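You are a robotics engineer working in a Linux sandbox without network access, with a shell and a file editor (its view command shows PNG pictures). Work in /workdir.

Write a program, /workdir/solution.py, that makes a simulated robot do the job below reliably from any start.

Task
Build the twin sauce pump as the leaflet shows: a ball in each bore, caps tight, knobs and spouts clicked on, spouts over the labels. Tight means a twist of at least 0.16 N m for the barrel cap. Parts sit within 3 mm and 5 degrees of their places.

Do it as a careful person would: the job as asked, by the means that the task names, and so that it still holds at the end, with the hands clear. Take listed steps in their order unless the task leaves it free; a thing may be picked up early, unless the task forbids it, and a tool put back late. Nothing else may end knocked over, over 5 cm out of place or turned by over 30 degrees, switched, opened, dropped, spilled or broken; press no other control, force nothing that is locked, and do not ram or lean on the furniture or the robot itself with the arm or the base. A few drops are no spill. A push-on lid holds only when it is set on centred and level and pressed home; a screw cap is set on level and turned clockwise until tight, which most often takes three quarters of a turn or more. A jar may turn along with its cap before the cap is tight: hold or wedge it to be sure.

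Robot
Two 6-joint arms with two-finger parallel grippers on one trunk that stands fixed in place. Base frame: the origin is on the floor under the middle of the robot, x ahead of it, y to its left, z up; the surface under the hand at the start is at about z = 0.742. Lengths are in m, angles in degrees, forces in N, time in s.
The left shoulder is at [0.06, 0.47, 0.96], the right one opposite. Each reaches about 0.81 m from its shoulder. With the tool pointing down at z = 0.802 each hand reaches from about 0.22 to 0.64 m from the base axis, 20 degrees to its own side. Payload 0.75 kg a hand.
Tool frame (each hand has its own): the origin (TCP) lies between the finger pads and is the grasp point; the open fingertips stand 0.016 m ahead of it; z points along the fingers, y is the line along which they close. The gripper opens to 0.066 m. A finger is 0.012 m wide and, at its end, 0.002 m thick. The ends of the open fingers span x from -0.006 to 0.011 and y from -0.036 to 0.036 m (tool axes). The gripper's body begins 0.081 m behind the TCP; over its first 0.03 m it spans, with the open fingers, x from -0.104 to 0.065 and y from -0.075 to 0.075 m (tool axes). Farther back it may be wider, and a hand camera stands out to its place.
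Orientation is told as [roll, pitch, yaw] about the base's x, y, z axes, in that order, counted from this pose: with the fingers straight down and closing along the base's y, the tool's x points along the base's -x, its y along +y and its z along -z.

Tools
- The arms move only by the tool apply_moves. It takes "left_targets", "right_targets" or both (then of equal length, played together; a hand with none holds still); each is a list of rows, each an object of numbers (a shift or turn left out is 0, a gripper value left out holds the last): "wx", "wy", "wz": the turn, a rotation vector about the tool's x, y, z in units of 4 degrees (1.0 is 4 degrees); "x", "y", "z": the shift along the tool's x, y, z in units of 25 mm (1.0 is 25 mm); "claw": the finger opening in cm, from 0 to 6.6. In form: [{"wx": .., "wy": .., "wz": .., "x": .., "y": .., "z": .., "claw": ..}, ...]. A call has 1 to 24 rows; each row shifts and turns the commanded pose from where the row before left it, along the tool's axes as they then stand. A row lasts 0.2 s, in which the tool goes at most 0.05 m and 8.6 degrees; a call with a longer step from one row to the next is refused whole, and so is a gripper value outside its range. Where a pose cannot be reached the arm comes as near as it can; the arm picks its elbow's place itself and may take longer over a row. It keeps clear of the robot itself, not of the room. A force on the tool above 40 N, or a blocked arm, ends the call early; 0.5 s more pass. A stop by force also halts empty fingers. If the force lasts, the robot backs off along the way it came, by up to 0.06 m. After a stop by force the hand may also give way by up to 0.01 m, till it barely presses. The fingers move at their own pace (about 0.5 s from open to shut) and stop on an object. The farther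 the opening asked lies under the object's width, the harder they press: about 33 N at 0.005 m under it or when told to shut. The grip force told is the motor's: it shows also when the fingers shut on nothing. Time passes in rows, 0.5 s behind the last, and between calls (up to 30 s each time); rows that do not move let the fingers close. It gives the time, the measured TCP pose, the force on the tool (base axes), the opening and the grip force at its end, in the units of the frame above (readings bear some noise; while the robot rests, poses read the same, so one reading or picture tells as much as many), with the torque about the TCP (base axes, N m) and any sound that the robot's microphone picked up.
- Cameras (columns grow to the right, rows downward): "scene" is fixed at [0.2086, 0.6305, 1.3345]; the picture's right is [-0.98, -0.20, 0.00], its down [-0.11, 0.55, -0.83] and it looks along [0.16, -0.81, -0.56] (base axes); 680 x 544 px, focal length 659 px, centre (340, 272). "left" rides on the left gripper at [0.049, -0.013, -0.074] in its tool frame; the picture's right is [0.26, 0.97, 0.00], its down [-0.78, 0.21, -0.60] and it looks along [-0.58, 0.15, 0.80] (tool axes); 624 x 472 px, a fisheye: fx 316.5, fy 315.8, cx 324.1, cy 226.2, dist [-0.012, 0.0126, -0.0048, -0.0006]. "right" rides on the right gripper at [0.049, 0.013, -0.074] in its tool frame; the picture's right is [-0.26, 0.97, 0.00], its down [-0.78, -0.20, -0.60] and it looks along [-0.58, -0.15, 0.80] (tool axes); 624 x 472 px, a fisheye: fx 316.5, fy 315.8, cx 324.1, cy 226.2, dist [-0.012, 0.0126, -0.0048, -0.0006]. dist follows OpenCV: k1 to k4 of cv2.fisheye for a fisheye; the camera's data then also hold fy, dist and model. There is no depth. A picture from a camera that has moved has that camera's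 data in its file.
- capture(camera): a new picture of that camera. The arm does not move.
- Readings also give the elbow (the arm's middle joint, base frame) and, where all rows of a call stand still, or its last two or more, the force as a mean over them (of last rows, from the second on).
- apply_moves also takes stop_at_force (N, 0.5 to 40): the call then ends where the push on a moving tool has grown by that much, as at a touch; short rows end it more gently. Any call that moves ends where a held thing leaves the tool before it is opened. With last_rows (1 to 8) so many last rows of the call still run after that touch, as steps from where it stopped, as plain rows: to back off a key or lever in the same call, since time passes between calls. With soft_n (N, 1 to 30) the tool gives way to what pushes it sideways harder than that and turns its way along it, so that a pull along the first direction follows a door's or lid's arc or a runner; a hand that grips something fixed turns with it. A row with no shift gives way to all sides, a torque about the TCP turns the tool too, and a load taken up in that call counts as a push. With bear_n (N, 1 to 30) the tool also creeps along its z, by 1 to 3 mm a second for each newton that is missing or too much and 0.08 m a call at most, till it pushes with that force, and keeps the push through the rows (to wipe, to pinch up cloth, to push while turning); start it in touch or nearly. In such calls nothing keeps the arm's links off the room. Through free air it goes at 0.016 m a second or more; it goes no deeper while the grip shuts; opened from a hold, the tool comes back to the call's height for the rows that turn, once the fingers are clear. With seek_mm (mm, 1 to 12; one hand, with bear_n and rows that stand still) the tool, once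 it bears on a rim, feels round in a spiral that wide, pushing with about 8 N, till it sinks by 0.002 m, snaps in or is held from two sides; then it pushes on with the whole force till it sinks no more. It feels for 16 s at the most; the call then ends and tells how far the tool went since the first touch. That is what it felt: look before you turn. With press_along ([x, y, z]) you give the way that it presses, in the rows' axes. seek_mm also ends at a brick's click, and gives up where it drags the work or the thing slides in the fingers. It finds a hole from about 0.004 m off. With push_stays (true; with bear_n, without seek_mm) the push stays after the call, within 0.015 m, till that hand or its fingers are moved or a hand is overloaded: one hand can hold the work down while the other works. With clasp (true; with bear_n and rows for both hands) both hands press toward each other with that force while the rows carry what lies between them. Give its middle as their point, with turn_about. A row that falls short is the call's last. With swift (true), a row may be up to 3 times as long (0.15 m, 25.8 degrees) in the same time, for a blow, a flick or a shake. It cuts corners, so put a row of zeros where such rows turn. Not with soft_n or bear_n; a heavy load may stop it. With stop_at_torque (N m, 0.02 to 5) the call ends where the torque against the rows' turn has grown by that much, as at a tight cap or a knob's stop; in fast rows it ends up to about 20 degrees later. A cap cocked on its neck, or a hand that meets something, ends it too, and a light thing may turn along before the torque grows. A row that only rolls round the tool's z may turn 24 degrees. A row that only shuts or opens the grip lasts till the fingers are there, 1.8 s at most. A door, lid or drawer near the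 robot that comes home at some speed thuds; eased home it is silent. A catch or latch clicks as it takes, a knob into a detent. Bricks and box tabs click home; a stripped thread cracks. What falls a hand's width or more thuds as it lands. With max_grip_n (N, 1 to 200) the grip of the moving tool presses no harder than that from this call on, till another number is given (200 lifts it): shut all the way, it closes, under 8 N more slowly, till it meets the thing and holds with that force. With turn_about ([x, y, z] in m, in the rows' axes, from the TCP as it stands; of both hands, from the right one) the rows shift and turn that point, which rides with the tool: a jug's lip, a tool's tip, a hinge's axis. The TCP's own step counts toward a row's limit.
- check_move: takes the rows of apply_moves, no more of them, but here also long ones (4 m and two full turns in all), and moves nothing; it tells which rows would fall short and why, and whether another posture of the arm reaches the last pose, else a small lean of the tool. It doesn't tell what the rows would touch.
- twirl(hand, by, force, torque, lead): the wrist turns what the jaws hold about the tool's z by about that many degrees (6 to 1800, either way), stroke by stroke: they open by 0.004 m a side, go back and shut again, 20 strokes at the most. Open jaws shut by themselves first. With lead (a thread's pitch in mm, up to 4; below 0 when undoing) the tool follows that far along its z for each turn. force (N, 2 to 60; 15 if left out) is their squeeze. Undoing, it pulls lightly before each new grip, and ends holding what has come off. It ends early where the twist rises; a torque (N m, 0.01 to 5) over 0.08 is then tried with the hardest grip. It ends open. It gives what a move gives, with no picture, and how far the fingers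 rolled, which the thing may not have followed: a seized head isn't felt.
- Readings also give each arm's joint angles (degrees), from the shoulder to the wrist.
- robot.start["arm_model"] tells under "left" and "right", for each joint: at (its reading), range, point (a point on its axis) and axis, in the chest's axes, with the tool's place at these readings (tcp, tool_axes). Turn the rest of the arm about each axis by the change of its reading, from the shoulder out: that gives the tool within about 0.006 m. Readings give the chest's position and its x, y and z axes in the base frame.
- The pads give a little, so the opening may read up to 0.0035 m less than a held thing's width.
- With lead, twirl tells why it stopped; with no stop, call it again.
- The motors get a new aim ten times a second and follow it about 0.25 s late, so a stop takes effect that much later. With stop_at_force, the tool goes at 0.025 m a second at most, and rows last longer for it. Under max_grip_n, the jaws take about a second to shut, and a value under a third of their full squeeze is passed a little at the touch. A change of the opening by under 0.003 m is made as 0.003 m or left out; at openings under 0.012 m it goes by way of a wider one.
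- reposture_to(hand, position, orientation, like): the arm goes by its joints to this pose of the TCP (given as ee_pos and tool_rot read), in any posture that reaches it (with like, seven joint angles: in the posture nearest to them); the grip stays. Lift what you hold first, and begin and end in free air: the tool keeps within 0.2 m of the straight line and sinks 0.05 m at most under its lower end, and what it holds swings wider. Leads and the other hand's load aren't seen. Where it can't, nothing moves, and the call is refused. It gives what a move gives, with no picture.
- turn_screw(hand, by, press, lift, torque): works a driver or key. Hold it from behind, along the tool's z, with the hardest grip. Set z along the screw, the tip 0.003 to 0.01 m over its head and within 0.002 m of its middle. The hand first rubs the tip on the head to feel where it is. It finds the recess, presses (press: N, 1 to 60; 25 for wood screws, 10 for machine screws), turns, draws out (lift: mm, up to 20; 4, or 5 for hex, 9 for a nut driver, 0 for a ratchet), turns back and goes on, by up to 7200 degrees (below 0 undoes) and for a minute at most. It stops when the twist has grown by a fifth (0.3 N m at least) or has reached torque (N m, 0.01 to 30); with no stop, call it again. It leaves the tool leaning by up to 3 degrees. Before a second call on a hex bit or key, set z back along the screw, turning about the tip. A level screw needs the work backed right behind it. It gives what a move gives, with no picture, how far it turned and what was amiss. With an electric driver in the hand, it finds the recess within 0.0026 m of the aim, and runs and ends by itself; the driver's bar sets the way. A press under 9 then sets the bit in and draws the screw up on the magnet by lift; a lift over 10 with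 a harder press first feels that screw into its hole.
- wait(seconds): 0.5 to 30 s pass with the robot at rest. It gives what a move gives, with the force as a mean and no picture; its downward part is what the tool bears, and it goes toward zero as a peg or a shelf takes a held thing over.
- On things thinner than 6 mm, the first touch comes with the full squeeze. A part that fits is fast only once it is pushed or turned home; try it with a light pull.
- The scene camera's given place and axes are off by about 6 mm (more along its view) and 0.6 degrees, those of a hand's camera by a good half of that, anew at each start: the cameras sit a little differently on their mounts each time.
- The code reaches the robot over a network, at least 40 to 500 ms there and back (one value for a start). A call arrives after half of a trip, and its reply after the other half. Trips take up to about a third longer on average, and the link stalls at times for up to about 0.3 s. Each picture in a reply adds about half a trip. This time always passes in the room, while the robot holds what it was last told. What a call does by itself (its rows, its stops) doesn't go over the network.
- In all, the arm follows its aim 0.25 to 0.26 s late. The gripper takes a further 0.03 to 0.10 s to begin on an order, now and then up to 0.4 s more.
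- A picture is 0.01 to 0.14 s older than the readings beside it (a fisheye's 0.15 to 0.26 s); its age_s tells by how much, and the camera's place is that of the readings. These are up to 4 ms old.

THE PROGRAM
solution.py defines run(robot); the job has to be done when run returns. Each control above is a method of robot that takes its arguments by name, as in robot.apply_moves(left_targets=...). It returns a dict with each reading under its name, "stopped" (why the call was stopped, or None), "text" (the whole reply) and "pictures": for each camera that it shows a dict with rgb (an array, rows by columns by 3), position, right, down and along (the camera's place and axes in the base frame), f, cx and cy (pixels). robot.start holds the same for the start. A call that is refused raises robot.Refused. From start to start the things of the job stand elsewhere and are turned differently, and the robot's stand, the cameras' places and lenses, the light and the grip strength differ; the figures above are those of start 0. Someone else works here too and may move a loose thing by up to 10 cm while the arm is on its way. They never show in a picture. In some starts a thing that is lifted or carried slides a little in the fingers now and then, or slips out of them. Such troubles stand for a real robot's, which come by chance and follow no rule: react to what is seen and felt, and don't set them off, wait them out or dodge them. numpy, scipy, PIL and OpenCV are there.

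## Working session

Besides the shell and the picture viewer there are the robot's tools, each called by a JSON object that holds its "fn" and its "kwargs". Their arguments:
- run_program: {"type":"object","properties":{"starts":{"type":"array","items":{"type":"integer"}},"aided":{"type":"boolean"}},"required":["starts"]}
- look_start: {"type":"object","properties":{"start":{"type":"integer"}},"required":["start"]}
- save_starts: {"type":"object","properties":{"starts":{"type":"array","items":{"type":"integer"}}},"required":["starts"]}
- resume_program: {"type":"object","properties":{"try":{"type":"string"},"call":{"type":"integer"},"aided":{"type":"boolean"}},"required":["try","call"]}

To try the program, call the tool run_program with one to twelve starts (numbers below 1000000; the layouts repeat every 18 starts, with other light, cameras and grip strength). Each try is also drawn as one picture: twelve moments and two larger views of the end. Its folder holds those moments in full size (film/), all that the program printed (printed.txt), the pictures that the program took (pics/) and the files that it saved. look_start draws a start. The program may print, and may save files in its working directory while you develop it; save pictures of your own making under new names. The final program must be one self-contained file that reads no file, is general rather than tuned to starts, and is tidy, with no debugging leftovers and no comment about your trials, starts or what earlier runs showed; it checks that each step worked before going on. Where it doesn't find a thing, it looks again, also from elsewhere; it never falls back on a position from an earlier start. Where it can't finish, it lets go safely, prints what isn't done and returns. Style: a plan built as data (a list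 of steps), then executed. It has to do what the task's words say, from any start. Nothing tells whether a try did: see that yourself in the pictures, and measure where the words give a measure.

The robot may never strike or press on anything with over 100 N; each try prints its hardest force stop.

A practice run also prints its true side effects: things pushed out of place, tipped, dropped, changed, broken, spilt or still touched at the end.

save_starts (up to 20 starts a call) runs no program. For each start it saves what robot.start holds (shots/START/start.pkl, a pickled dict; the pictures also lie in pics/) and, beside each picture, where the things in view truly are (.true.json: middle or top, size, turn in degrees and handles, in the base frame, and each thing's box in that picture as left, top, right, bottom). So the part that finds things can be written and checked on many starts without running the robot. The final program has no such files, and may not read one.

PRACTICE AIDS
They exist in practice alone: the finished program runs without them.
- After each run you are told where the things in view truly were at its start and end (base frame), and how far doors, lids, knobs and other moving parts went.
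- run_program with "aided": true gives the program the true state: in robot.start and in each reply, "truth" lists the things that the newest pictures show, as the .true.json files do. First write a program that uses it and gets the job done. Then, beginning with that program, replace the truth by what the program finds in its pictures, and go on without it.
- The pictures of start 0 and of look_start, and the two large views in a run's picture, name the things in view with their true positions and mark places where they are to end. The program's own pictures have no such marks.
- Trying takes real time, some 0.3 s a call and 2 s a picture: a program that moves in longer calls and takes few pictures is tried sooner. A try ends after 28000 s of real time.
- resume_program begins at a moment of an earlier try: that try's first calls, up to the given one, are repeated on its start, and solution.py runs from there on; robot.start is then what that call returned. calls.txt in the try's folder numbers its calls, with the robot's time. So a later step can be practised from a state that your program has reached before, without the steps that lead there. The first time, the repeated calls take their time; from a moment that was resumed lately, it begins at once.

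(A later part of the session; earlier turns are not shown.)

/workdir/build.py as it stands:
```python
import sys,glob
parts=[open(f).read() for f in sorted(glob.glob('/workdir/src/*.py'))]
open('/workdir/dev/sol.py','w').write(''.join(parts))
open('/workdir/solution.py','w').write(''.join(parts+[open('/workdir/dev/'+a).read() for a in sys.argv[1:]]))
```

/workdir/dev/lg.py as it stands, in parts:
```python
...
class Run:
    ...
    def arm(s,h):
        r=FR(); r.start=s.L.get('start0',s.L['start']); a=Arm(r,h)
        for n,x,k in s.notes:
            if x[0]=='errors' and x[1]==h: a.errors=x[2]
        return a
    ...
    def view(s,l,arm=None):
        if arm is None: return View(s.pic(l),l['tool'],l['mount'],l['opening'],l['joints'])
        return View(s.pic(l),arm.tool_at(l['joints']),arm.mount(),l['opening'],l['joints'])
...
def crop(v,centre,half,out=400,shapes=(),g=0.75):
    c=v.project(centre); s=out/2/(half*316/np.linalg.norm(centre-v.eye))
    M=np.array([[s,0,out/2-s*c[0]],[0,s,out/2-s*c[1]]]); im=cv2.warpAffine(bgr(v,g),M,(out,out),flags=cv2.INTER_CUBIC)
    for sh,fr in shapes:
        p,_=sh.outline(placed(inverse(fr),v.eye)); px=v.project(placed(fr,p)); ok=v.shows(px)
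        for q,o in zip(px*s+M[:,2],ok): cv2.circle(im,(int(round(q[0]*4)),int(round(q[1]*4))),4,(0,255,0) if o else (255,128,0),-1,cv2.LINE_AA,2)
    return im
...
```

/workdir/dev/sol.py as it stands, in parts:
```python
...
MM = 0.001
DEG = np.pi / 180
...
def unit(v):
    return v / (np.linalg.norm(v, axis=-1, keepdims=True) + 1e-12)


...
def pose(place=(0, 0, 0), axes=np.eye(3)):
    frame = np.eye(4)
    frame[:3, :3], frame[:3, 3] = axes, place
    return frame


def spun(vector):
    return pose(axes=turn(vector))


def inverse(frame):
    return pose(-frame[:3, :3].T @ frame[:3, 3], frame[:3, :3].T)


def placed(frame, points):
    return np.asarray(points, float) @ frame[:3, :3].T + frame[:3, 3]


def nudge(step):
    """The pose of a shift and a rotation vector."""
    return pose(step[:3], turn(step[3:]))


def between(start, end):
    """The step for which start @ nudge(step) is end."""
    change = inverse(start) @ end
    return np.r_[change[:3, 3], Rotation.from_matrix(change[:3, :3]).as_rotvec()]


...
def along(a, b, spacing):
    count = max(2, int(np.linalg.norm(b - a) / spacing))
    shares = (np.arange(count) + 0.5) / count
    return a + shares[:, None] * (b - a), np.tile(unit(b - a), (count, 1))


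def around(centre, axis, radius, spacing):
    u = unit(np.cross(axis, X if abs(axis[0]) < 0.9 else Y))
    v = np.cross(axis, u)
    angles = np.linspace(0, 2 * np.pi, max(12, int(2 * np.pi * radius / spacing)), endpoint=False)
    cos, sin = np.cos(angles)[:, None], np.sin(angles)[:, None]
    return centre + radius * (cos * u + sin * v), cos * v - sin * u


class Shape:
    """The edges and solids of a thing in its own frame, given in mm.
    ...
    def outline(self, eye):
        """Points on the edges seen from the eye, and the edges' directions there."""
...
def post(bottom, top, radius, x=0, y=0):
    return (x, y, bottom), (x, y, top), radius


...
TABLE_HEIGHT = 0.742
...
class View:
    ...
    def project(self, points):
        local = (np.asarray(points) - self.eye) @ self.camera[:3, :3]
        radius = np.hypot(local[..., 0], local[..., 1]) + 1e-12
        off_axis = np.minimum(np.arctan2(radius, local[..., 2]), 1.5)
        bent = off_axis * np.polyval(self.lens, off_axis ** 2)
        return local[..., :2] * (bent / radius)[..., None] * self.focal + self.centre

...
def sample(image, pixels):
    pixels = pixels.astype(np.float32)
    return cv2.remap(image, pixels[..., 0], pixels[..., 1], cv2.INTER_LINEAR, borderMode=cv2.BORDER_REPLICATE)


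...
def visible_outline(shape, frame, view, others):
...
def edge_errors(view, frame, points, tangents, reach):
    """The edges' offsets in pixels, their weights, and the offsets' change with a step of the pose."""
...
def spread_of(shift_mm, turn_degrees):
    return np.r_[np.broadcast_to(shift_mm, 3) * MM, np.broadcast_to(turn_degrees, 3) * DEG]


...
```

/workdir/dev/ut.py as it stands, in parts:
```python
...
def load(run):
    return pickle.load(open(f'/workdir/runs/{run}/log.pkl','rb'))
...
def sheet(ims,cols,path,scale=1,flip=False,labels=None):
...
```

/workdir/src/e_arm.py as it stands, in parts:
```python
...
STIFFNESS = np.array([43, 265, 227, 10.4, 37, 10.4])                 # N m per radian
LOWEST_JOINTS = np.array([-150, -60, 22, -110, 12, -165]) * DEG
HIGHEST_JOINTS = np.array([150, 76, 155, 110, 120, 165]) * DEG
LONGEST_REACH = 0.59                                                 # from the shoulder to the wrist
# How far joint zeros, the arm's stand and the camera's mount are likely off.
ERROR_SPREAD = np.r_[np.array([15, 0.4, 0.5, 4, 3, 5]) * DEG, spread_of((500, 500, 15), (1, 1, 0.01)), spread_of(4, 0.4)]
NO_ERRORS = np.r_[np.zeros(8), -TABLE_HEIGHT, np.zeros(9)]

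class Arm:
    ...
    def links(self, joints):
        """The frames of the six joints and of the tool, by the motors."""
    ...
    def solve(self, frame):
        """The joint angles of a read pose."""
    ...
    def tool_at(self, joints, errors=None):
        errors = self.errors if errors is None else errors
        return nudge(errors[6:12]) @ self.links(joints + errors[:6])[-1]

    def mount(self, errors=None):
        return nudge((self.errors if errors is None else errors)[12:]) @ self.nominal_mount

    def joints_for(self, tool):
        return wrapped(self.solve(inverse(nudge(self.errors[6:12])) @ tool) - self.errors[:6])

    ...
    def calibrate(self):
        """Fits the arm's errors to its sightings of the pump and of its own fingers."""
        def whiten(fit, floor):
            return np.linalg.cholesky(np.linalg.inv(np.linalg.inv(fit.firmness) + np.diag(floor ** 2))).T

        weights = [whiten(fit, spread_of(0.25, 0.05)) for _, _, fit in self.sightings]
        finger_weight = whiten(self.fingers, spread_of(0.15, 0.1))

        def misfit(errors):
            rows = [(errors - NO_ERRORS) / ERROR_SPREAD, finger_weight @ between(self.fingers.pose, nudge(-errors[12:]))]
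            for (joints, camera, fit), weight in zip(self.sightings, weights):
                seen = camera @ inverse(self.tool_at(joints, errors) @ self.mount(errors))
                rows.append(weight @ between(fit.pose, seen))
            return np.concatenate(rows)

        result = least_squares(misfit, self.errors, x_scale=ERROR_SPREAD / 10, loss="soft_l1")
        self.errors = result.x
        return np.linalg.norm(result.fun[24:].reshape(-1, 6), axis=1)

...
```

```bash
cd /workdir/dev && cat > t19.py <<'E'
from lg import *
D=pickle.load(open('S.pkl','rb')); R=Run('007_start0'); E=pickle.load(open('E007.pkl','rb'))
def whiten(fit,floor): return np.linalg.cholesky(np.linalg.inv(np.linalg.inv(fit.firmness)+np.diag(floor**2))).T
AX=(Z,Y,Y,Z,Y,Z)
def fk(a,q,e,x):
    f=nudge(e[6:12])@pose(a.shoulder)
    for i,(v,ax,l) in enumerate(zip(q+e[:6],AX,(0,*a.lengths[:2],0,0,a.lengths[2]))):
        f=f@spun(v*ax)@pose(l*Z)@nudge(x[6*i:6*i+6])
    return f
for (run,h) in (('007_start5','left'),('005_start2','left'),('005_start10','left'),('007_start9','right')):
    e0,F,S=D[run,h]; a=R.arm(h); a.errors=e0=E[run,h]
    S=[s for s in S if s[2].match>0.75 and s[2].count>300]
    W=[whiten(s[2],spread_of(0.25,0.05)) for s in S]; wf=whiten(F,spread_of(0.15,0.1))
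    print(run,h,len(S))
    for name,idx in [('none',[])]+[('link%d'%i,list(range(6*i,6*i+6))) for i in range(6)]:
        sp=np.tile(spread_of(2,0.7),6)
        def res(p):
            e=p[:18]; x=np.zeros(36); x[idx]=p[18:]
            rows=[(e-NO_ERRORS)/ERROR_SPREAD,wf@between(F.pose,nudge(-e[12:])),p[18:]/sp[idx]]
            for s,w in zip(S,W): rows.append(w@between(s[2].pose,s[1]@inverse(fk(a,s[0],e,x)@a.mount(e))))
            return np.concatenate(rows)
        r=least_squares(res,np.r_[e0,np.zeros(len(idx))],x_scale=np.r_[ERROR_SPREAD,sp[idx]]/10,loss='soft_l1',max_nfev=15)
        print('  ',name,'%.1f'%r.cost,r.x[18:]/np.tile(spread_of(1,1),6)[idx],'base',r.x[9:11]/DEG)
        if name=='none' and run=='005_start2':
            for s in S: print('       ',s[0]/DEG,between(s[2].pose,s[1]@inverse(a.tool_at(s[0],r.x)@a.mount(r.x)))/spread_of(1,1))
E
python3 t19.py
```

```text
007_start5 left 17
   none 47.6 [] base [-0.71  0.22]
   link0 43.4 [-1.26  1.25  0.05 -0.16 -0.12  0.  ] base [-0.42  0.31]
   link1 42.5 [ 0.28  1.47 -0.69 -0.11 -0.34  0.02] base [-0.64  0.25]
   link2 43.1 [-0.69  0.18 -0.04  0.17 -0.19 -0.1 ] base [-0.58  0.24]
   link3 42.2 [ 0.01  0.71 -0.11  0.21  0.12 -0.1 ] base [-0.55  0.25]
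   link4 42.1 [ 0.05  0.83 -0.34  0.27  0.12  0.01] base [-0.61  0.19]
   link5 36.3 [-1.68 -0.28 -0.62  0.09  0.11  0.01] base [-0.77  0.16]
005_start2 left 20
   none 71.3 [] base [-0.33  0.64]
        [-53.51  31.68  88.2    0.61  36.02 -24.76] [ 0.23  0.24 -0.25  0.07  0.08  0.05]
        [-52.52  14.61 116.69   2.8   13.97 -31.09] [-0.6  -0.7   0.34 -0.06  0.   -0.04]
        [-50.53  32.46  69.95   0.67  60.85  77.6 ] [-0.11  0.37  0.97 -0.24  0.   -0.16]
        [-45.3   22.64 100.23   0.71  40.75  58.73] [ 0.17  0.4   0.51 -0.02 -0.04  0.06]
        [-56.41  33.95  81.36   1.22  44.18 -89.72] [ 0.29  0.1  -0.15  0.08  0.01  0.05]
        [-53.79  16.19 104.77   1.06  39.84 -60.94] [ 0.25 -0.   -0.3  -0.03  0.03 -0.06]
        [-52.65   9.23 104.36   0.7   56.12 -59.86] [-0.14 -0.41 -0.76 -0.18  0.15 -0.23]
        [-43.89  39.2   65.91   0.53  62.22  50.03] [ 0.18  0.1   0.79 -0.   -0.    0.07]
        [-55.    19.13 106.5    1.9   15.73 -50.67] [-0.14 -0.67 -0.03 -0.03 -0.02 -0.1 ]
        [-46.46  11.64 100.25   0.55  55.23  69.96] [-0.41 -0.5   0.16 -0.01  0.16 -0.24]
        [-46.52  33.    86.81   0.64  34.67  43.2 ] [ 0.31  0.39  0.65  0.   -0.11  0.07]
        [-57.08  35.09  71.58   0.96  70.68 -19.28] [ 0.02 -0.12 -0.97  0.15  0.12  0.  ]
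        [-43.73  28.66  84.41   0.83  64.23  18.89] [ 0.21 -0.01  0.36 -0.07 -0.21  0.11]
        [-48.06  37.79  77.89   0.85  62.65 -65.13] [ 0.43  0.13 -0.01  0.12 -0.1   0.13]
        [ -48.89    6.35  125.81    4.04    6.94 -101.76] [-2.26 -2.73 -0.05 -0.15  0.32 -0.14]
        [-55.39  15.74  92.34   0.67  60.78  40.69] [-0.36 -0.15 -0.22  0.07 -0.02 -0.12]
        [-55.73  15.51 111.91   1.11  35.01  45.8 ] [-0.5  -0.01 -0.17 -0.15  0.01 -0.36]
        [-52.74  11.97 121.68   1.82  14.7  -72.58] [0.1  0.04 0.07 0.03 0.07 0.06]
        [-50.87  42.16  61.13   0.57  68.67  37.88] [ 0.02  0.18 -0.02 -0.04 -0.07  0.05]
        [-61.08  33.38  75.23   1.02  74.76 -73.97] [ 0.34  0.34 -0.72 -0.05  0.23  0.02]
   link0 62.7 [ 0.25  0.42 -0.01 -0.54 -0.22 -0.  ] base [-0.01  0.33]
   link1 53.9 [-0.31  3.49 -0.19 -0.27 -0.09 -0.01] base [-0.16  0.3 ]
   link2 53.2 [-1.02  0.44 -0.41  0.04  5.74  0.03] base [-0.16  0.33]
   link3 59.0 [-10.93   0.62  -0.51   0.18   0.03   0.04] base [-0.2   0.35]
   link4 60.1 [-0.5   1.03  0.34  0.35  0.11  0.  ] base [-0.2   0.39]
   link5 68.6 [-0.06 -0.5   0.39  0.1   0.09  0.  ] base [-0.3   0.67]
005_start10 left 17
   none 51.5 [] base [ 0.25 -0.1 ]
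   link0 47.3 [-2.52  2.1  -0.08 -0.26  0.02 -0.  ] base [ 0.62 -0.13]
   link1 48.1 [ 0.41  2.05 -1.25 -0.02  0.15 -0.1 ] base [ 0.4  -0.17]
   link2 48.5 [ 0.29  1.69 -1.09  0.09 -0.09  0.09] base [ 0.49 -0.07]
   link3 48.5 [ 0.38  1.59 -1.08  0.09 -0.09  0.09] base [ 0.49 -0.07]
   link4 49.3 [ 0.52  1.77  0.43  0.12 -0.09  0.04] base [ 0.36 -0.19]
   link5 35.9 [-1.99  0.85  0.49  0.12  0.08  0.04] base [ 0.25 -0.12]
007_start9 right 13
   none 31.8 [] base [-0.03  0.59]
   link0 29.2 [-1.61 -1.29 -0.   -0.19 -0.5  -0.  ] base [-0.26  0.73]
   link1 27.9 [-1.24 -1.8  -1.53  0.08 -0.18 -0.09] base [-0.22  0.64]
   link2 29.3 [ 0.31 -0.55 -0.85 -0.1  -0.19  0.01] base [-0.19  0.61]
   link3 30.7 [-0.07 -0.5  -1.19 -0.07  0.05  0.01] base [-0.22  0.66]
   link4 31.0 [ 0.11  0.03 -0.81  0.01  0.05  0.02] base [-0.01  0.6 ]
   link5 29.1 [-0.3   0.44 -0.99 -0.03  0.06  0.02] base [0.08 0.54]
```

```bash
cd /workdir && python3 - <<'E'
p='src/e_arm.py'; s=open(p).read()
s=s.replace("""# How far joint zeros, the arm's stand and the camera's mount are likely off.
ERROR_SPREAD = np.r_[np.array([15, 0.4, 0.5, 4, 3, 5]) * DEG, spread_of((500, 500, 15), (1, 1, 0.01)), spread_of(4, 0.4)]
NO_ERRORS = np.r_[np.zeros(8), -TABLE_HEIGHT, np.zeros(9)]""",
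"""# How far the joint zeros, the arm's stand, the camera's mount and the fingers are likely off.
ERROR_SPREAD = np.r_[np.array([15, 0.3, 0.4, 4, 3, 5]) * DEG, spread_of((500, 500, 10), (0.5, 0.5, 0.01)),
                     spread_of(4, 0.4), np.array([1, 1, 0.5]) * MM]
NO_ERRORS = np.r_[np.zeros(8), -TABLE_HEIGHT, np.zeros(12)]""")
s=s.replace("@ self.links(joints + errors[:6])[-1]","@ self.links(joints + errors[:6])[-1] @ pose(errors[18:])")
s=s.replace("else errors)[12:])","else errors)[12:18])")
s=s.replace("self.solve(inverse(nudge(self.errors[6:12])) @ tool)","self.solve(inverse(nudge(self.errors[6:12])) @ tool @ pose(-self.errors[18:]))")
s=s.replace("nudge(-errors[12:])","nudge(-errors[12:18])").replace("result.fun[24:]","result.fun[len(NO_ERRORS) + 6:]")
s=s.replace("LOWEST_JOINTS = np.array([-150, -60, 22, -110, 12, -165])","LOWEST_JOINTS = np.array([-150, -60, 22, -110, 15, -165])")
open(p,'w').write(s)
E
python3 build.py && cd dev && cat > t18.py <<'E'
from lg import *
D=pickle.load(open('S.pkl','rb')); R=Run('007_start0'); out={}
for (run,h),(e0,F,S) in D.items():
    S=[s for s in S if s[2].match>0.75 and s[2].count>300]
    a=R.arm(h); a.errors=np.r_[e0[:9],0,0,0,e0[9:],0,0,0]; a.fingers=F; a.sightings=[s[:3] for s in S]; t=time.time(); res=a.calibrate()
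    d=np.array([between(s[2].pose,s[1]@inverse(a.tool_at(s[0])@a.mount())) for s in S])/spread_of(1,1)
    print(run,h,'res %.1f'%np.sqrt((res**2).mean()),'fl',a.errors[18:]/MM,a.errors[9:11]/DEG,'rms',np.sqrt((d**2).mean(0)))
    out[run,h]=a.errors
pickle.dump(out,open('E007.pkl','wb'))
E
python3 t18.py
cat >> lg.py <<'E'
def arms007(name):
    R=Run(name); E=pickle.load(open('/workdir/dev/E007.pkl','rb')); A={}
    for h in('left','right'): A[h]=R.arm(h); A[h].errors=E[name,h]
    return R,A
def groups(name,tag):
    R,A=arms007(name); G={}
    for l in R.looks:
        if l['tag']==tag: G.setdefault(tuple(l['truth'][1]),(l['truth'][0],[]))[1].append(R.view(l,A[l['hand']]))
    return [(np.array(c),t,vs) for c,(t,vs) in G.items()]
E
cat > v2.py <<'E'
from lg import *
ims=[]
for tag,half in (('valve ball',.014),('return spring',.026),('portion collar',.02),('barrel cap',.032),('plunger knob',.028)):
    n=0
    for name in('007_start0','007_start5'):
        c,t,vs=groups(name,tag)[0]
        for v in (vs[0],vs[-1],vs[-2]): ims.append(crop(v,c,half,300))
ut.sheet(ims,6,'../tmp/a.png',flip=True)
E
python3 v2.py
```

```text
007_start0 left res 2.3 fl [ 0.15 -0.24  0.05] [-0.03 -0.14] rms [0.27 0.32 0.49 0.11 0.2  0.1 ]
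007_start0 right res 2.0 fl [ 0.16  0.18 -0.47] [-0.07  0.04] rms [0.27 0.21 0.27 0.09 0.13 0.06]
007_start5 left res 2.3 fl [-1.65 -0.29 -0.31] [-0.73  0.19] rms [0.32 0.39 0.27 0.15 0.14 0.1 ]
007_start5 right res 2.1 fl [ 0.27  0.45 -0.07] [-0.49 -0.37] rms [0.33 0.33 0.48 0.09 0.13 0.1 ]
007_start9 left res 2.1 fl [-0.17  0.02 -0.12] [ 0.03 -0.1 ] rms [0.23 0.19 0.35 0.18 0.15 0.06]
007_start9 right res 2.4 fl [-0.25  0.42 -0.45] [0.08 0.53] rms [0.23 0.48 0.52 0.11 0.19 0.09]
005_start1 left res 1.8 fl [ 0.14 -0.06 -0.23] [-0.04 -0.31] rms [0.15 0.2  0.35 0.07 0.07 0.08]
005_start1 right res 1.7 fl [-0.28  0.22  0.41] [ 0.15 -0.25] rms [0.18 0.24 0.27 0.08 0.08 0.06]
005_start2 left res 4.0 fl [-0.07 -0.5   0.2 ] [-0.34  0.64] rms [0.59 0.68 0.49 0.1  0.12 0.14]
005_start2 right res 2.1 fl [-0.03  0.14  0.3 ] [0.12 0.04] rms [0.22 0.28 0.32 0.1  0.1  0.07]
005_start10 left res 2.4 fl [-1.97  0.8   0.19] [ 0.26 -0.1 ] rms [0.19 0.23 0.41 0.13 0.16 0.13]
005_start10 right res 1.9 fl [ 0.23  0.17 -0.06] [ 0.06 -0.09] rms [0.24 0.28 0.22 0.08 0.1  0.06]Traceback (most recent call last):
  File "/workdir/dev/v2.py", line 6, in <module>
    c,t,vs=groups(name,tag)[0]
           ~~~~~~~~~~~~~~~~^^^
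IndexError: list index out of range
```

View /workdir/tmp/a.png

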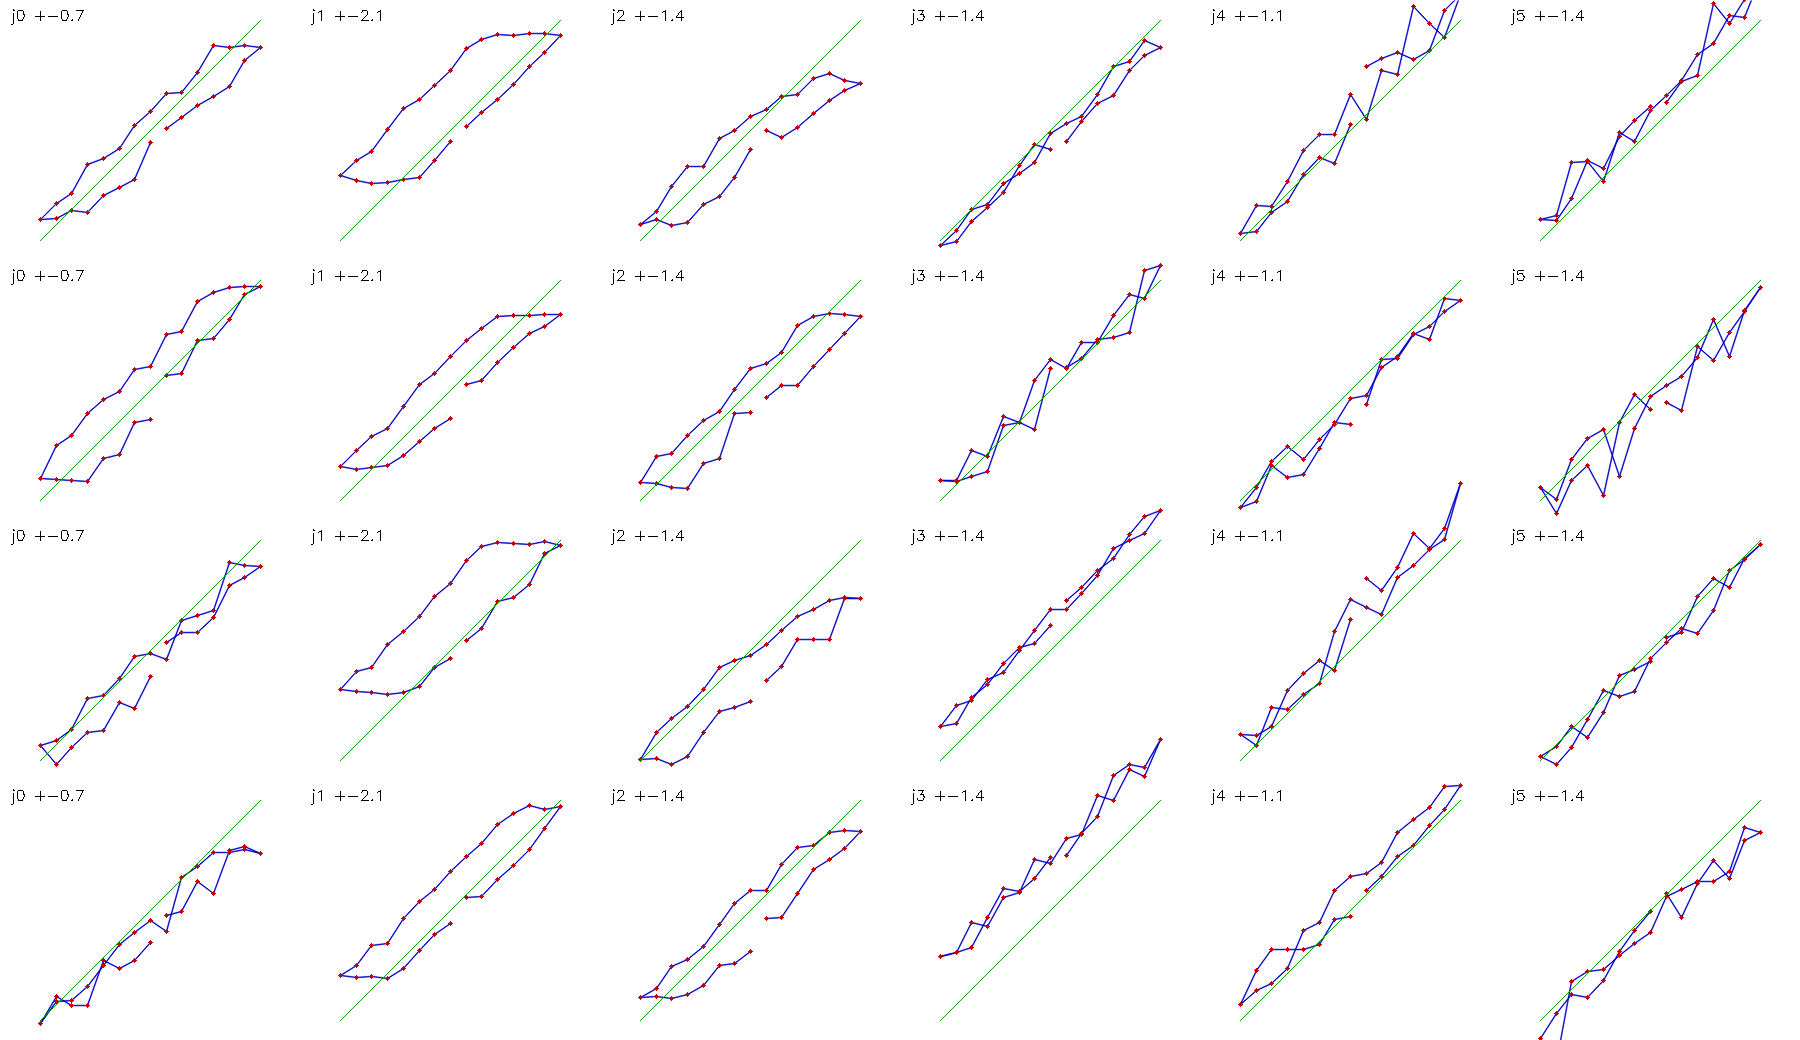

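```bash
cd /workdir/dev && cat > v2.py <<'E'
from lg import *
ims=[]
for tag,half in (('valve ball',.014),('return spring',.026),('portion collar',.02),('barrel cap',.032),('plunger knob',.028)):
    G=[g for name in('007_start0','007_start5','007_start9') for g in groups(name,tag) if len(g[2])>=3]
    print(tag,[len(g[2]) for g in G])
    for c,t,vs in (G[0],G[-1]):
        for v in (vs[0],vs[-1],vs[-2]): ims.append(crop(v,c,half,300))
ut.sheet(ims,6,'../tmp/a.png',flip=True)
E
python3 v2.py
```

```text
valve ball [4, 4, 4]
return spring [4, 4, 3]
portion collar [4]
barrel cap [4, 4]
plunger knob [4, 4, 5, 5]
```

View /workdir/tmp/a.png

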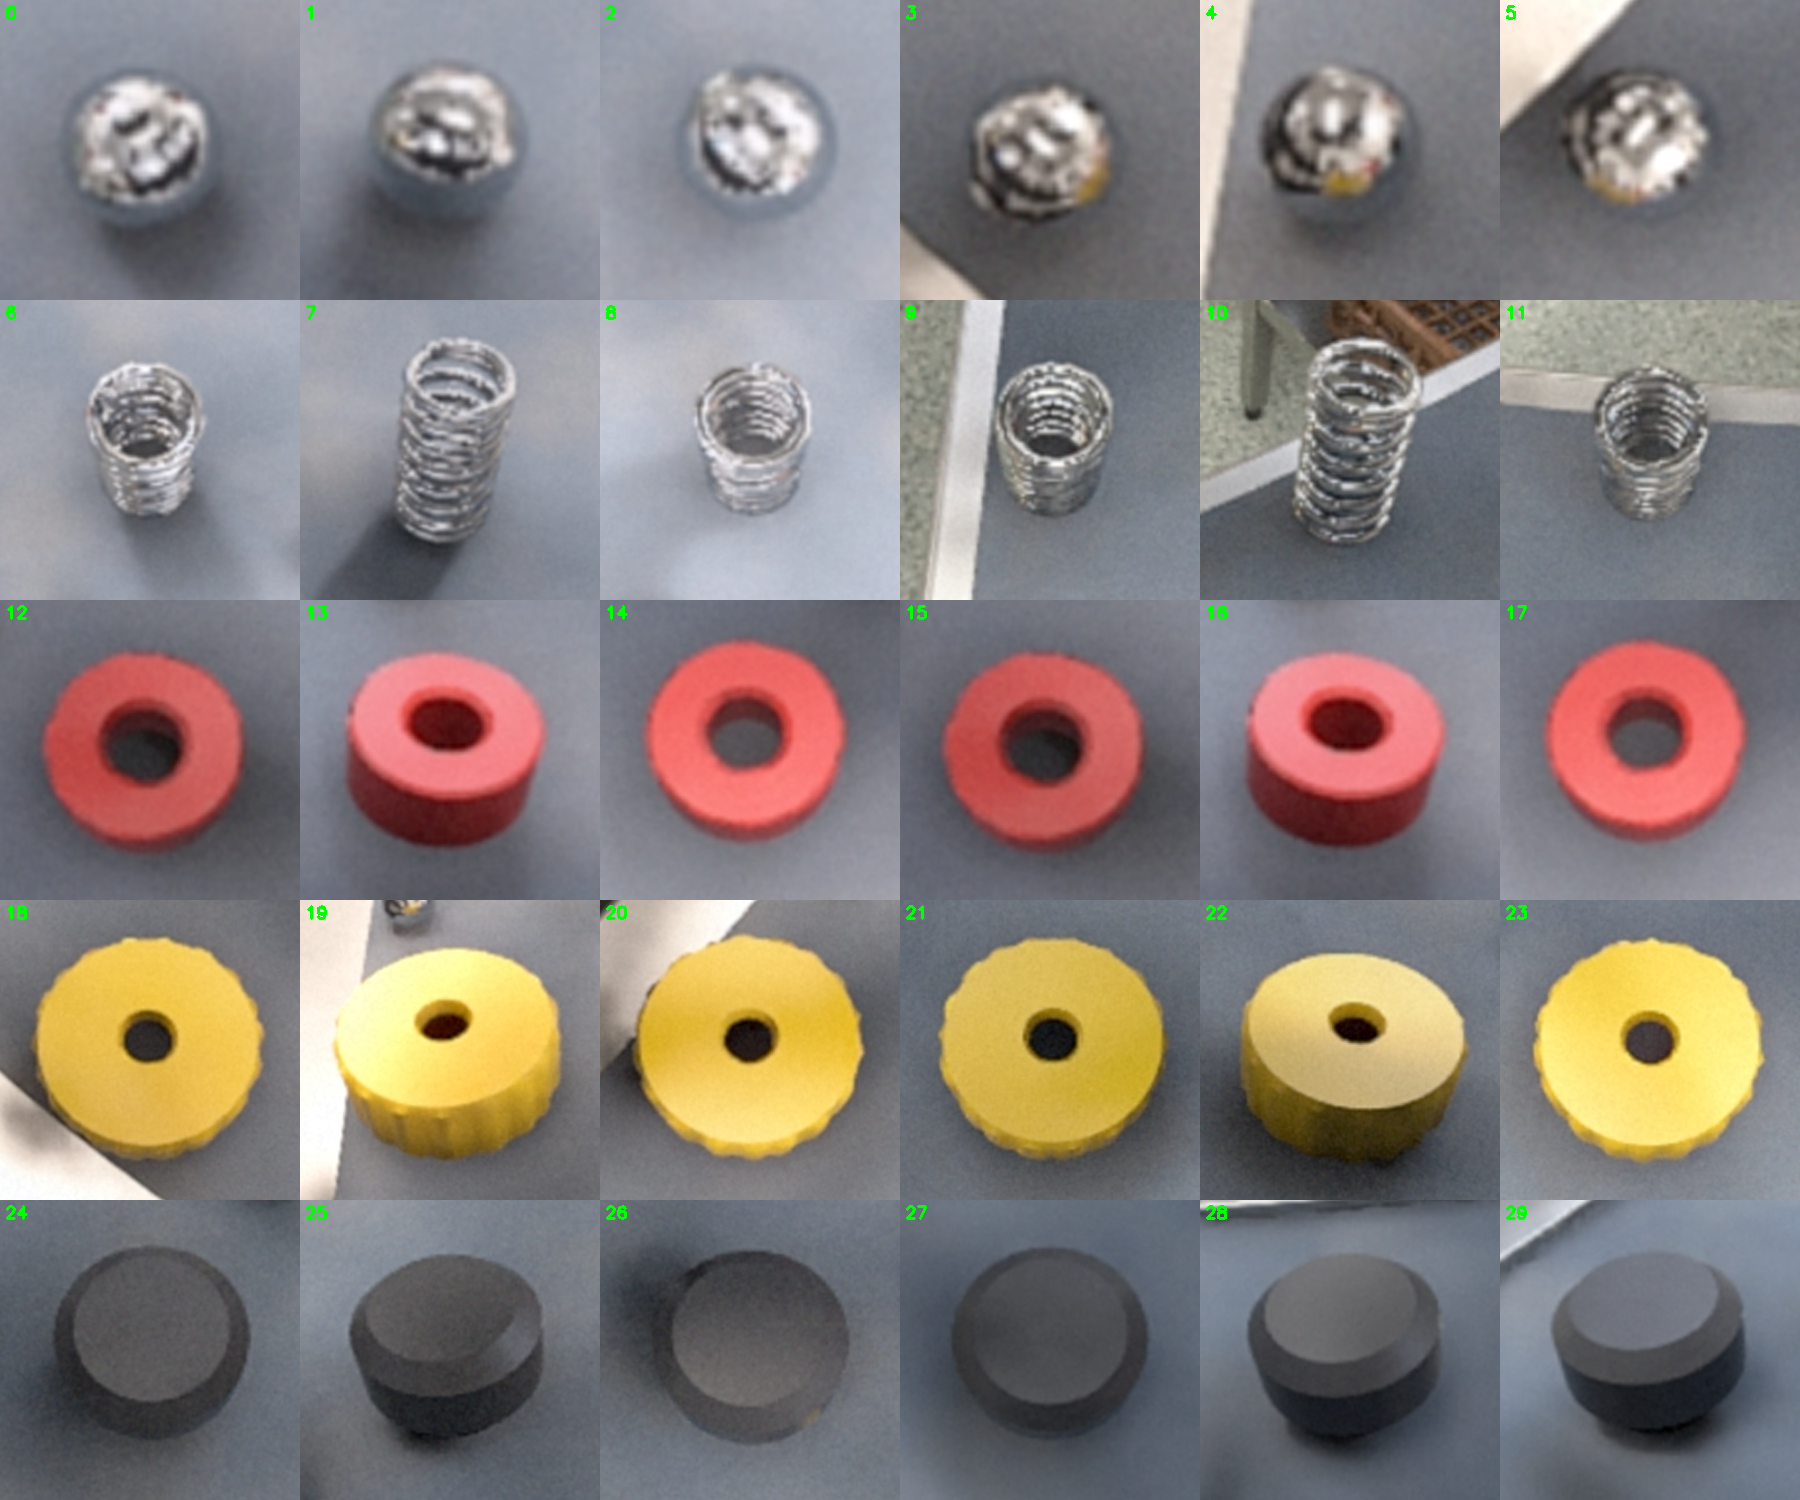

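```bash
cd /workdir/dev && cat > v2.py <<'E'
from lg import *
ims=[]
G=[g for name in('007_start0','007_start5','007_start9') for g in groups(name,'spout') if len(g[2])>=3]
print([(len(g[2]),g[1]['yaw'],g[1]['tilt']) for g in G])
for c,t,vs in (G[0],G[-1]):
    for v in vs[:4]: ims.append(crop(v,c,0.04,440,g=1.2))
G=[g for name in('007_start0','007_start5','007_start9') for g in groups(name,'plunger') if len(g[2])>=2]
print([len(g[2]) for g in G])
c,t,vs=G[-1]
for v in (vs[0],vs[-1]):
    ims.append(crop(v,c+[0,0,0.05],0.02,440,g=1)); ims.append(crop(v,c-[0,0,0.045],0.04,440,g=1.3))
ut.sheet(ims,4,'../tmp/a.png',flip=True)
E
python3 v2.py
```

```text
[(4, -85.0, 129), (4, 5.0, 129), (4, 175.0, 135), (4, -105.0, 129), (4, 89.0, 129)]
[3, 6, 3, 3, 6, 6]
```

View /workdir/tmp/a.png

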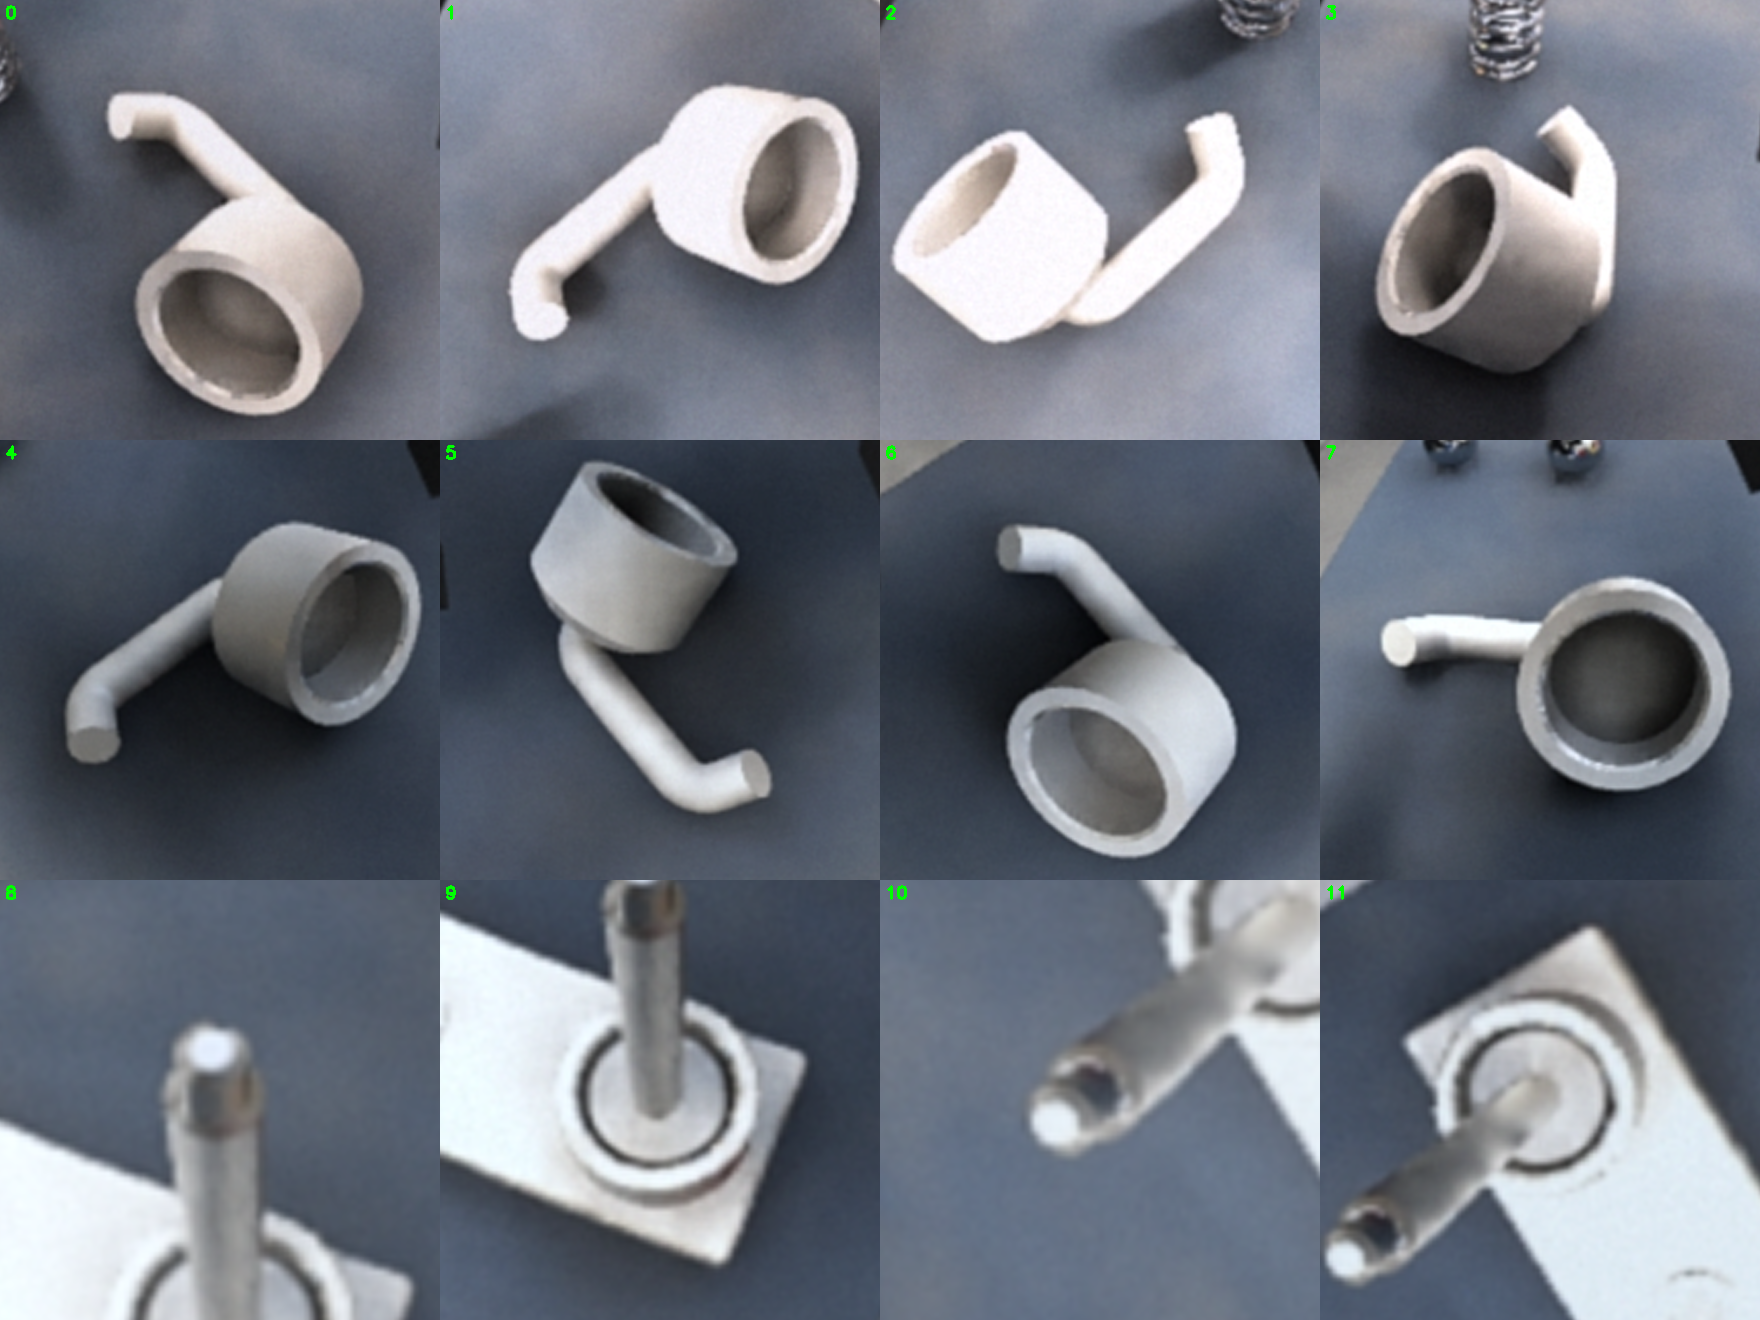

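```bash
cd /workdir/dev && cat > pf.py <<'E'
from lg import *
from scipy.spatial import cKDTree
def param_fit(build,P,free,cases,spread,reaches=(6,4,3,2,2),wob=spread_of(0.3,0.1)):
    """cases: list of [pose, views]; per view a small wobble."""
    P=dict(P); W=[[pose() for v in c[1]] for c in cases]
    for reach in reaches:
        sh=build(P,1.5); dense=[build({**P,k:P[k]+0.2},0.25) for k in free]; d0=build(P,0.25)
        nv=sum(len(c[1]) for c in cases); n=len(free)+6*len(cases)+6*nv; A=[];b=[];w=[];iv=0
        for ic,(fr,vs) in enumerate(cases):
            for j,v in enumerate(vs):
                f=fr@W[ic][j]; pts,tg=visible_outline(sh,f,v,())
                if len(pts):
                    off,tr,sl=edge_errors(v,f,pts,tg,reach)
                    px=v.project(placed(f,pts)); nr=unit(v.project(placed(f,pts+1e-5*tg))-px)[:,::-1]*[-1,1]
                    eye=placed(inverse(f),v.eye); rows=np.zeros((len(pts),n))
                    def near(s):
                        q,_=s.outline(eye); _,i=cKDTree(q).query(pts); return ((v.project(placed(f,q[i]))-px)*nr).sum(1)
                    z=near(d0)
                    for k,s in enumerate(dense): rows[:,k]=np.clip((near(s)-z)/0.2,-5,5)
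                    o=len(free); rows[:,o+6*ic:o+6*ic+6]=sl; o+=6*len(cases)+6*iv; rows[:,o:o+6]=sl
                    A.append(rows);b.append(off);w.append(tr)
                iv+=1
        A=np.vstack(A);b=np.concatenate(b);w=np.concatenate(w)
        pr=np.r_[[1/2.**2]*len(free),np.tile(1/spread**2,len(cases)),np.tile(1/wob**2,nv)]
        dr=np.r_[np.zeros(len(free)+6*len(cases)),np.concatenate([between(pose(),x) for ww in W for x in ww])]
        x=np.zeros(n); sc=max(reach/5,.45)
        for wd in(3,2,1,1):
            ww=w/(1+((b-A@x)/(sc*wd))**2)/(2*sc)**2; H=np.diag(pr)+A.T@(ww[:,None]*A); x=np.linalg.solve(H,A.T@(ww*b)-pr*dr)
        for k,key in enumerate(free): P[key]+=x[k]
        o=len(free); iv=0
        for ic,c in enumerate(cases):
            c[0]=c[0]@nudge(x[o+6*ic:o+6*ic+6])
            for j in range(len(c[1])): q=o+6*len(cases)+6*iv; W[ic][j]=W[ic][j]@nudge(x[q:q+6]); iv+=1
    sd=np.sqrt(np.diag(np.linalg.inv(H)))
    print(' '.join('%s=%.2f(%.2f)'%(k,P[k],s) for k,s in zip(free,sd)),'match %.2f'%np.mean((np.abs(b-A@x)<0.8)&(w>0.1)))
    return P,W
RUNS=('007_start0','007_start5','007_start9')
def allgroups(tag,n=3): return [g for name in RUNS for g in groups(name,tag) if len(g[2])>=n]
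E
cat > t20.py <<'E'
from pf import *
def cap(P,sp): return Shape([(0,0,P['h'],P['r']),(0,0,0,P['rb']),(0,0,P['h'],P['rc']),(0,0,P['h']-P['c'],P['ri'])],cores=[post(0,P['h']-P['c']-0.5,P['rb'])],tubes=[post(0,P['h']-3,P['rb'])],spacing=sp)
def collar(P,sp): return Shape([(0,0,P['h'],P['r']),(0,0,0,P['rb']),(0,0,P['h'],P['rc'])],tubes=[post(0,P['h'],P['rb'])],spacing=sp)
def knob(P,sp): return Shape([(0,0,P['h'],P['rt']),(0,0,P['h1'],P['r']),(0,0,P['h0'],P['r'])],tubes=[post(P['h0'],P['h1'],P['r'])],cores=[post(P['h1'],P['h'],P['rt'])],spacing=sp)
ims=[]
for tag,b,P,free,half in (('barrel cap',cap,dict(h=17,r=22,rb=22.7,rc=5.7,ri=4.5,c=1.5),'r rb rc ri c',.032),('portion collar',collar,dict(h=12,r=12,rb=12.3,rc=5.5),'r rb rc h',.02),('plunger knob',knob,dict(h=25,rt=13,r=17,h1=21,h0=8),'rt r h1 h0',.028)):
    G=allgroups(tag); cases=[[pose(c*[1,1,0]),vs] for c,t,vs in G]
    P,W=param_fit(b,P,free.split(),cases,spread_of(3,0.2))
    for (c,t,vs),(f,_) in zip(G,cases): print('   ',(f[:3,3]-c*[1,1,0])/MM)
    for j in (0,-1): ims.append(crop(G[0][2][j],G[0][0],half,440,[(b(P,2),cases[0][0]@W[0][j])]))
ut.sheet(ims,3,'../tmp/a.png',flip=True)
E
python3 t20.py
cat > t21.py <<'E'
from pf import *
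from scipy.optimize import minimize
def spout(P,sp):
    a=(P['x0'],0,P['z0']); b=(P['x1'],0,P['z1']); c=(P['x2'],0,P['z2']); d=(P['x3'],0,P['z3'])
    return Shape([(0,0,0,P['R']),(0,0,0,P['Ri']),(0,0,P['h'],P['R'])],tubes=[post(0,P['h'],P['R']),(a,b,P['r']),(b,c,P['r']),(c,d,P['r'])],cores=[post(P['h'],P['h']+4,10)],spacing=sp)
P=dict(R=16,Ri=12.5,h=21,x0=-3,z0=33,x1=-33,z1=39,x2=-40,z2=36,x3=-42,z3=27,r=4)
def body(P):
    q=[around(np.array([0,0,z])*MM,Z,r*MM,4*MM)[0] for z in(1,10,20) for r in(15,)]
    pts=[(P['x%d'%i],0,P['z%d'%i]) for i in range(4)]
    q+=[along(np.array(a)*MM,np.array(b)*MM,0.6*MM)[0] for a,b in zip(pts,pts[1:])]
    return np.vstack(q)
B=body(P); rng=np.random.default_rng(0); cases=[]
G=allgroups('spout')
for c,t,vs in G:
    Ds=[]
    for v in vs:
        g=v.smooth.mean(2); px=v.project(c).astype(int); loc=g[max(px[1]-80,0):px[1]+80,max(px[0]-80,0):px[0]+80]
        m=g>np.median(loc)*1.25+0.03; Ds.append(np.minimum(cv2.distanceTransform((~m).astype(np.uint8),cv2.DIST_L2,3),25)-np.minimum(cv2.distanceTransform(m.astype(np.uint8),cv2.DIST_L2,3),4))
    def cost(f): return np.mean([sample(D,v.project(placed(f,B))[None]).mean() for D,v in zip(Ds,vs)])
    C=[pose(c,Rr)@pose([0.015,0,-0.0215]) for Rr in Rotation.random(3000,1).as_matrix() if -0.85<Rr[2,2]<-0.4 and abs(Rr[2,0])<0.5]
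    C.sort(key=cost); best=[]
    for f in C[:3]:
        r=minimize(lambda x:cost(f@nudge(x*spread_of(3,8))),np.zeros(6),method='Powell',options=dict(maxfev=400)); best.append((r.fun,f@nudge(r.x*spread_of(3,8))))
    f=min(best,key=lambda b:b[0]); print(round(f[0],2)); cases.append([f[1],vs])
P,W=param_fit(spout,P,'R Ri h z0 z1 x2 z2 x3 r'.split(),cases,spread_of(3,6),(10,8,6,4,3,2,2))
ims=[]
for (c,t,vs),(f,_),w in zip(G,cases,W):
    print(t['yaw'],t['tilt'],'up in part',f[2,:3],'tilt %.1f'%np.degrees(np.arccos(f[2,2])),'z',f[2,3]/MM,'centre in part',placed(inverse(f),c)/MM)
    for j in (1,2): ims.append(crop(vs[j],c,0.04,380,[(spout(P,2),f@w[j])],g=1))
ut.sheet(ims,5,'../tmp/b.png',flip=True); pickle.dump([c[0] for c in cases],open('SP.pkl','wb'))
E
python3 t21.py
```

```text
r=21.76(0.05) rb=22.91(0.06) rc=5.48(0.04) ri=4.57(2.00) c=3.54(2.00) match 0.77
    [-0.1   0.12  0.75]
    [-0.37 -0.45  0.38]
r=12.45(0.05) rb=12.36(0.06) rc=4.83(0.06) h=10.62(0.22) match 0.85
    [0.27 1.06 0.4 ]
rt=12.94(0.02) r=16.83(0.03) h1=20.88(0.05) h0=9.49(0.10) match 0.84
    [ 0.52 -0.36  0.11]
    [ 0.6  -0.21  1.  ]
    [-0.19  0.29  0.66]
    [ 0.21 -0.33  0.01]
-2.03
-1.69
0.63
-2.35
-2.18
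R=16.04(0.03) Ri=12.68(0.03) h=19.07(0.05) z0=33.53(0.08) z1=37.30(0.10) x2=-36.94(0.18) z2=35.07(0.24) x3=-41.27(0.13) r=4.52(0.02) match 0.73
-85.0 129 up in part [-0.1  -0.77 -0.63] tilt 129.1 z 24.235619579756378 centre in part [-14.31  -0.04  21.76]
5.0 129 up in part [-0.1  -0.77 -0.63] tilt 129.0 z 24.3714170902758 centre in part [-15.38   0.55  21.37]
175.0 135 up in part [ 0.02 -0.98 -0.18] tilt 100.5 z 23.728460128632655 centre in part [-15.41   9.2   18.59]
-105.0 129 up in part [-0.1  -0.77 -0.63] tilt 129.3 z 24.548853214723753 centre in part [-15.06   0.45  21.68]
89.0 129 up in part [-0.1  -0.77 -0.63] tilt 129.0 z 24.446252441618974 centre in part [-14.89   0.28  21.71]
```

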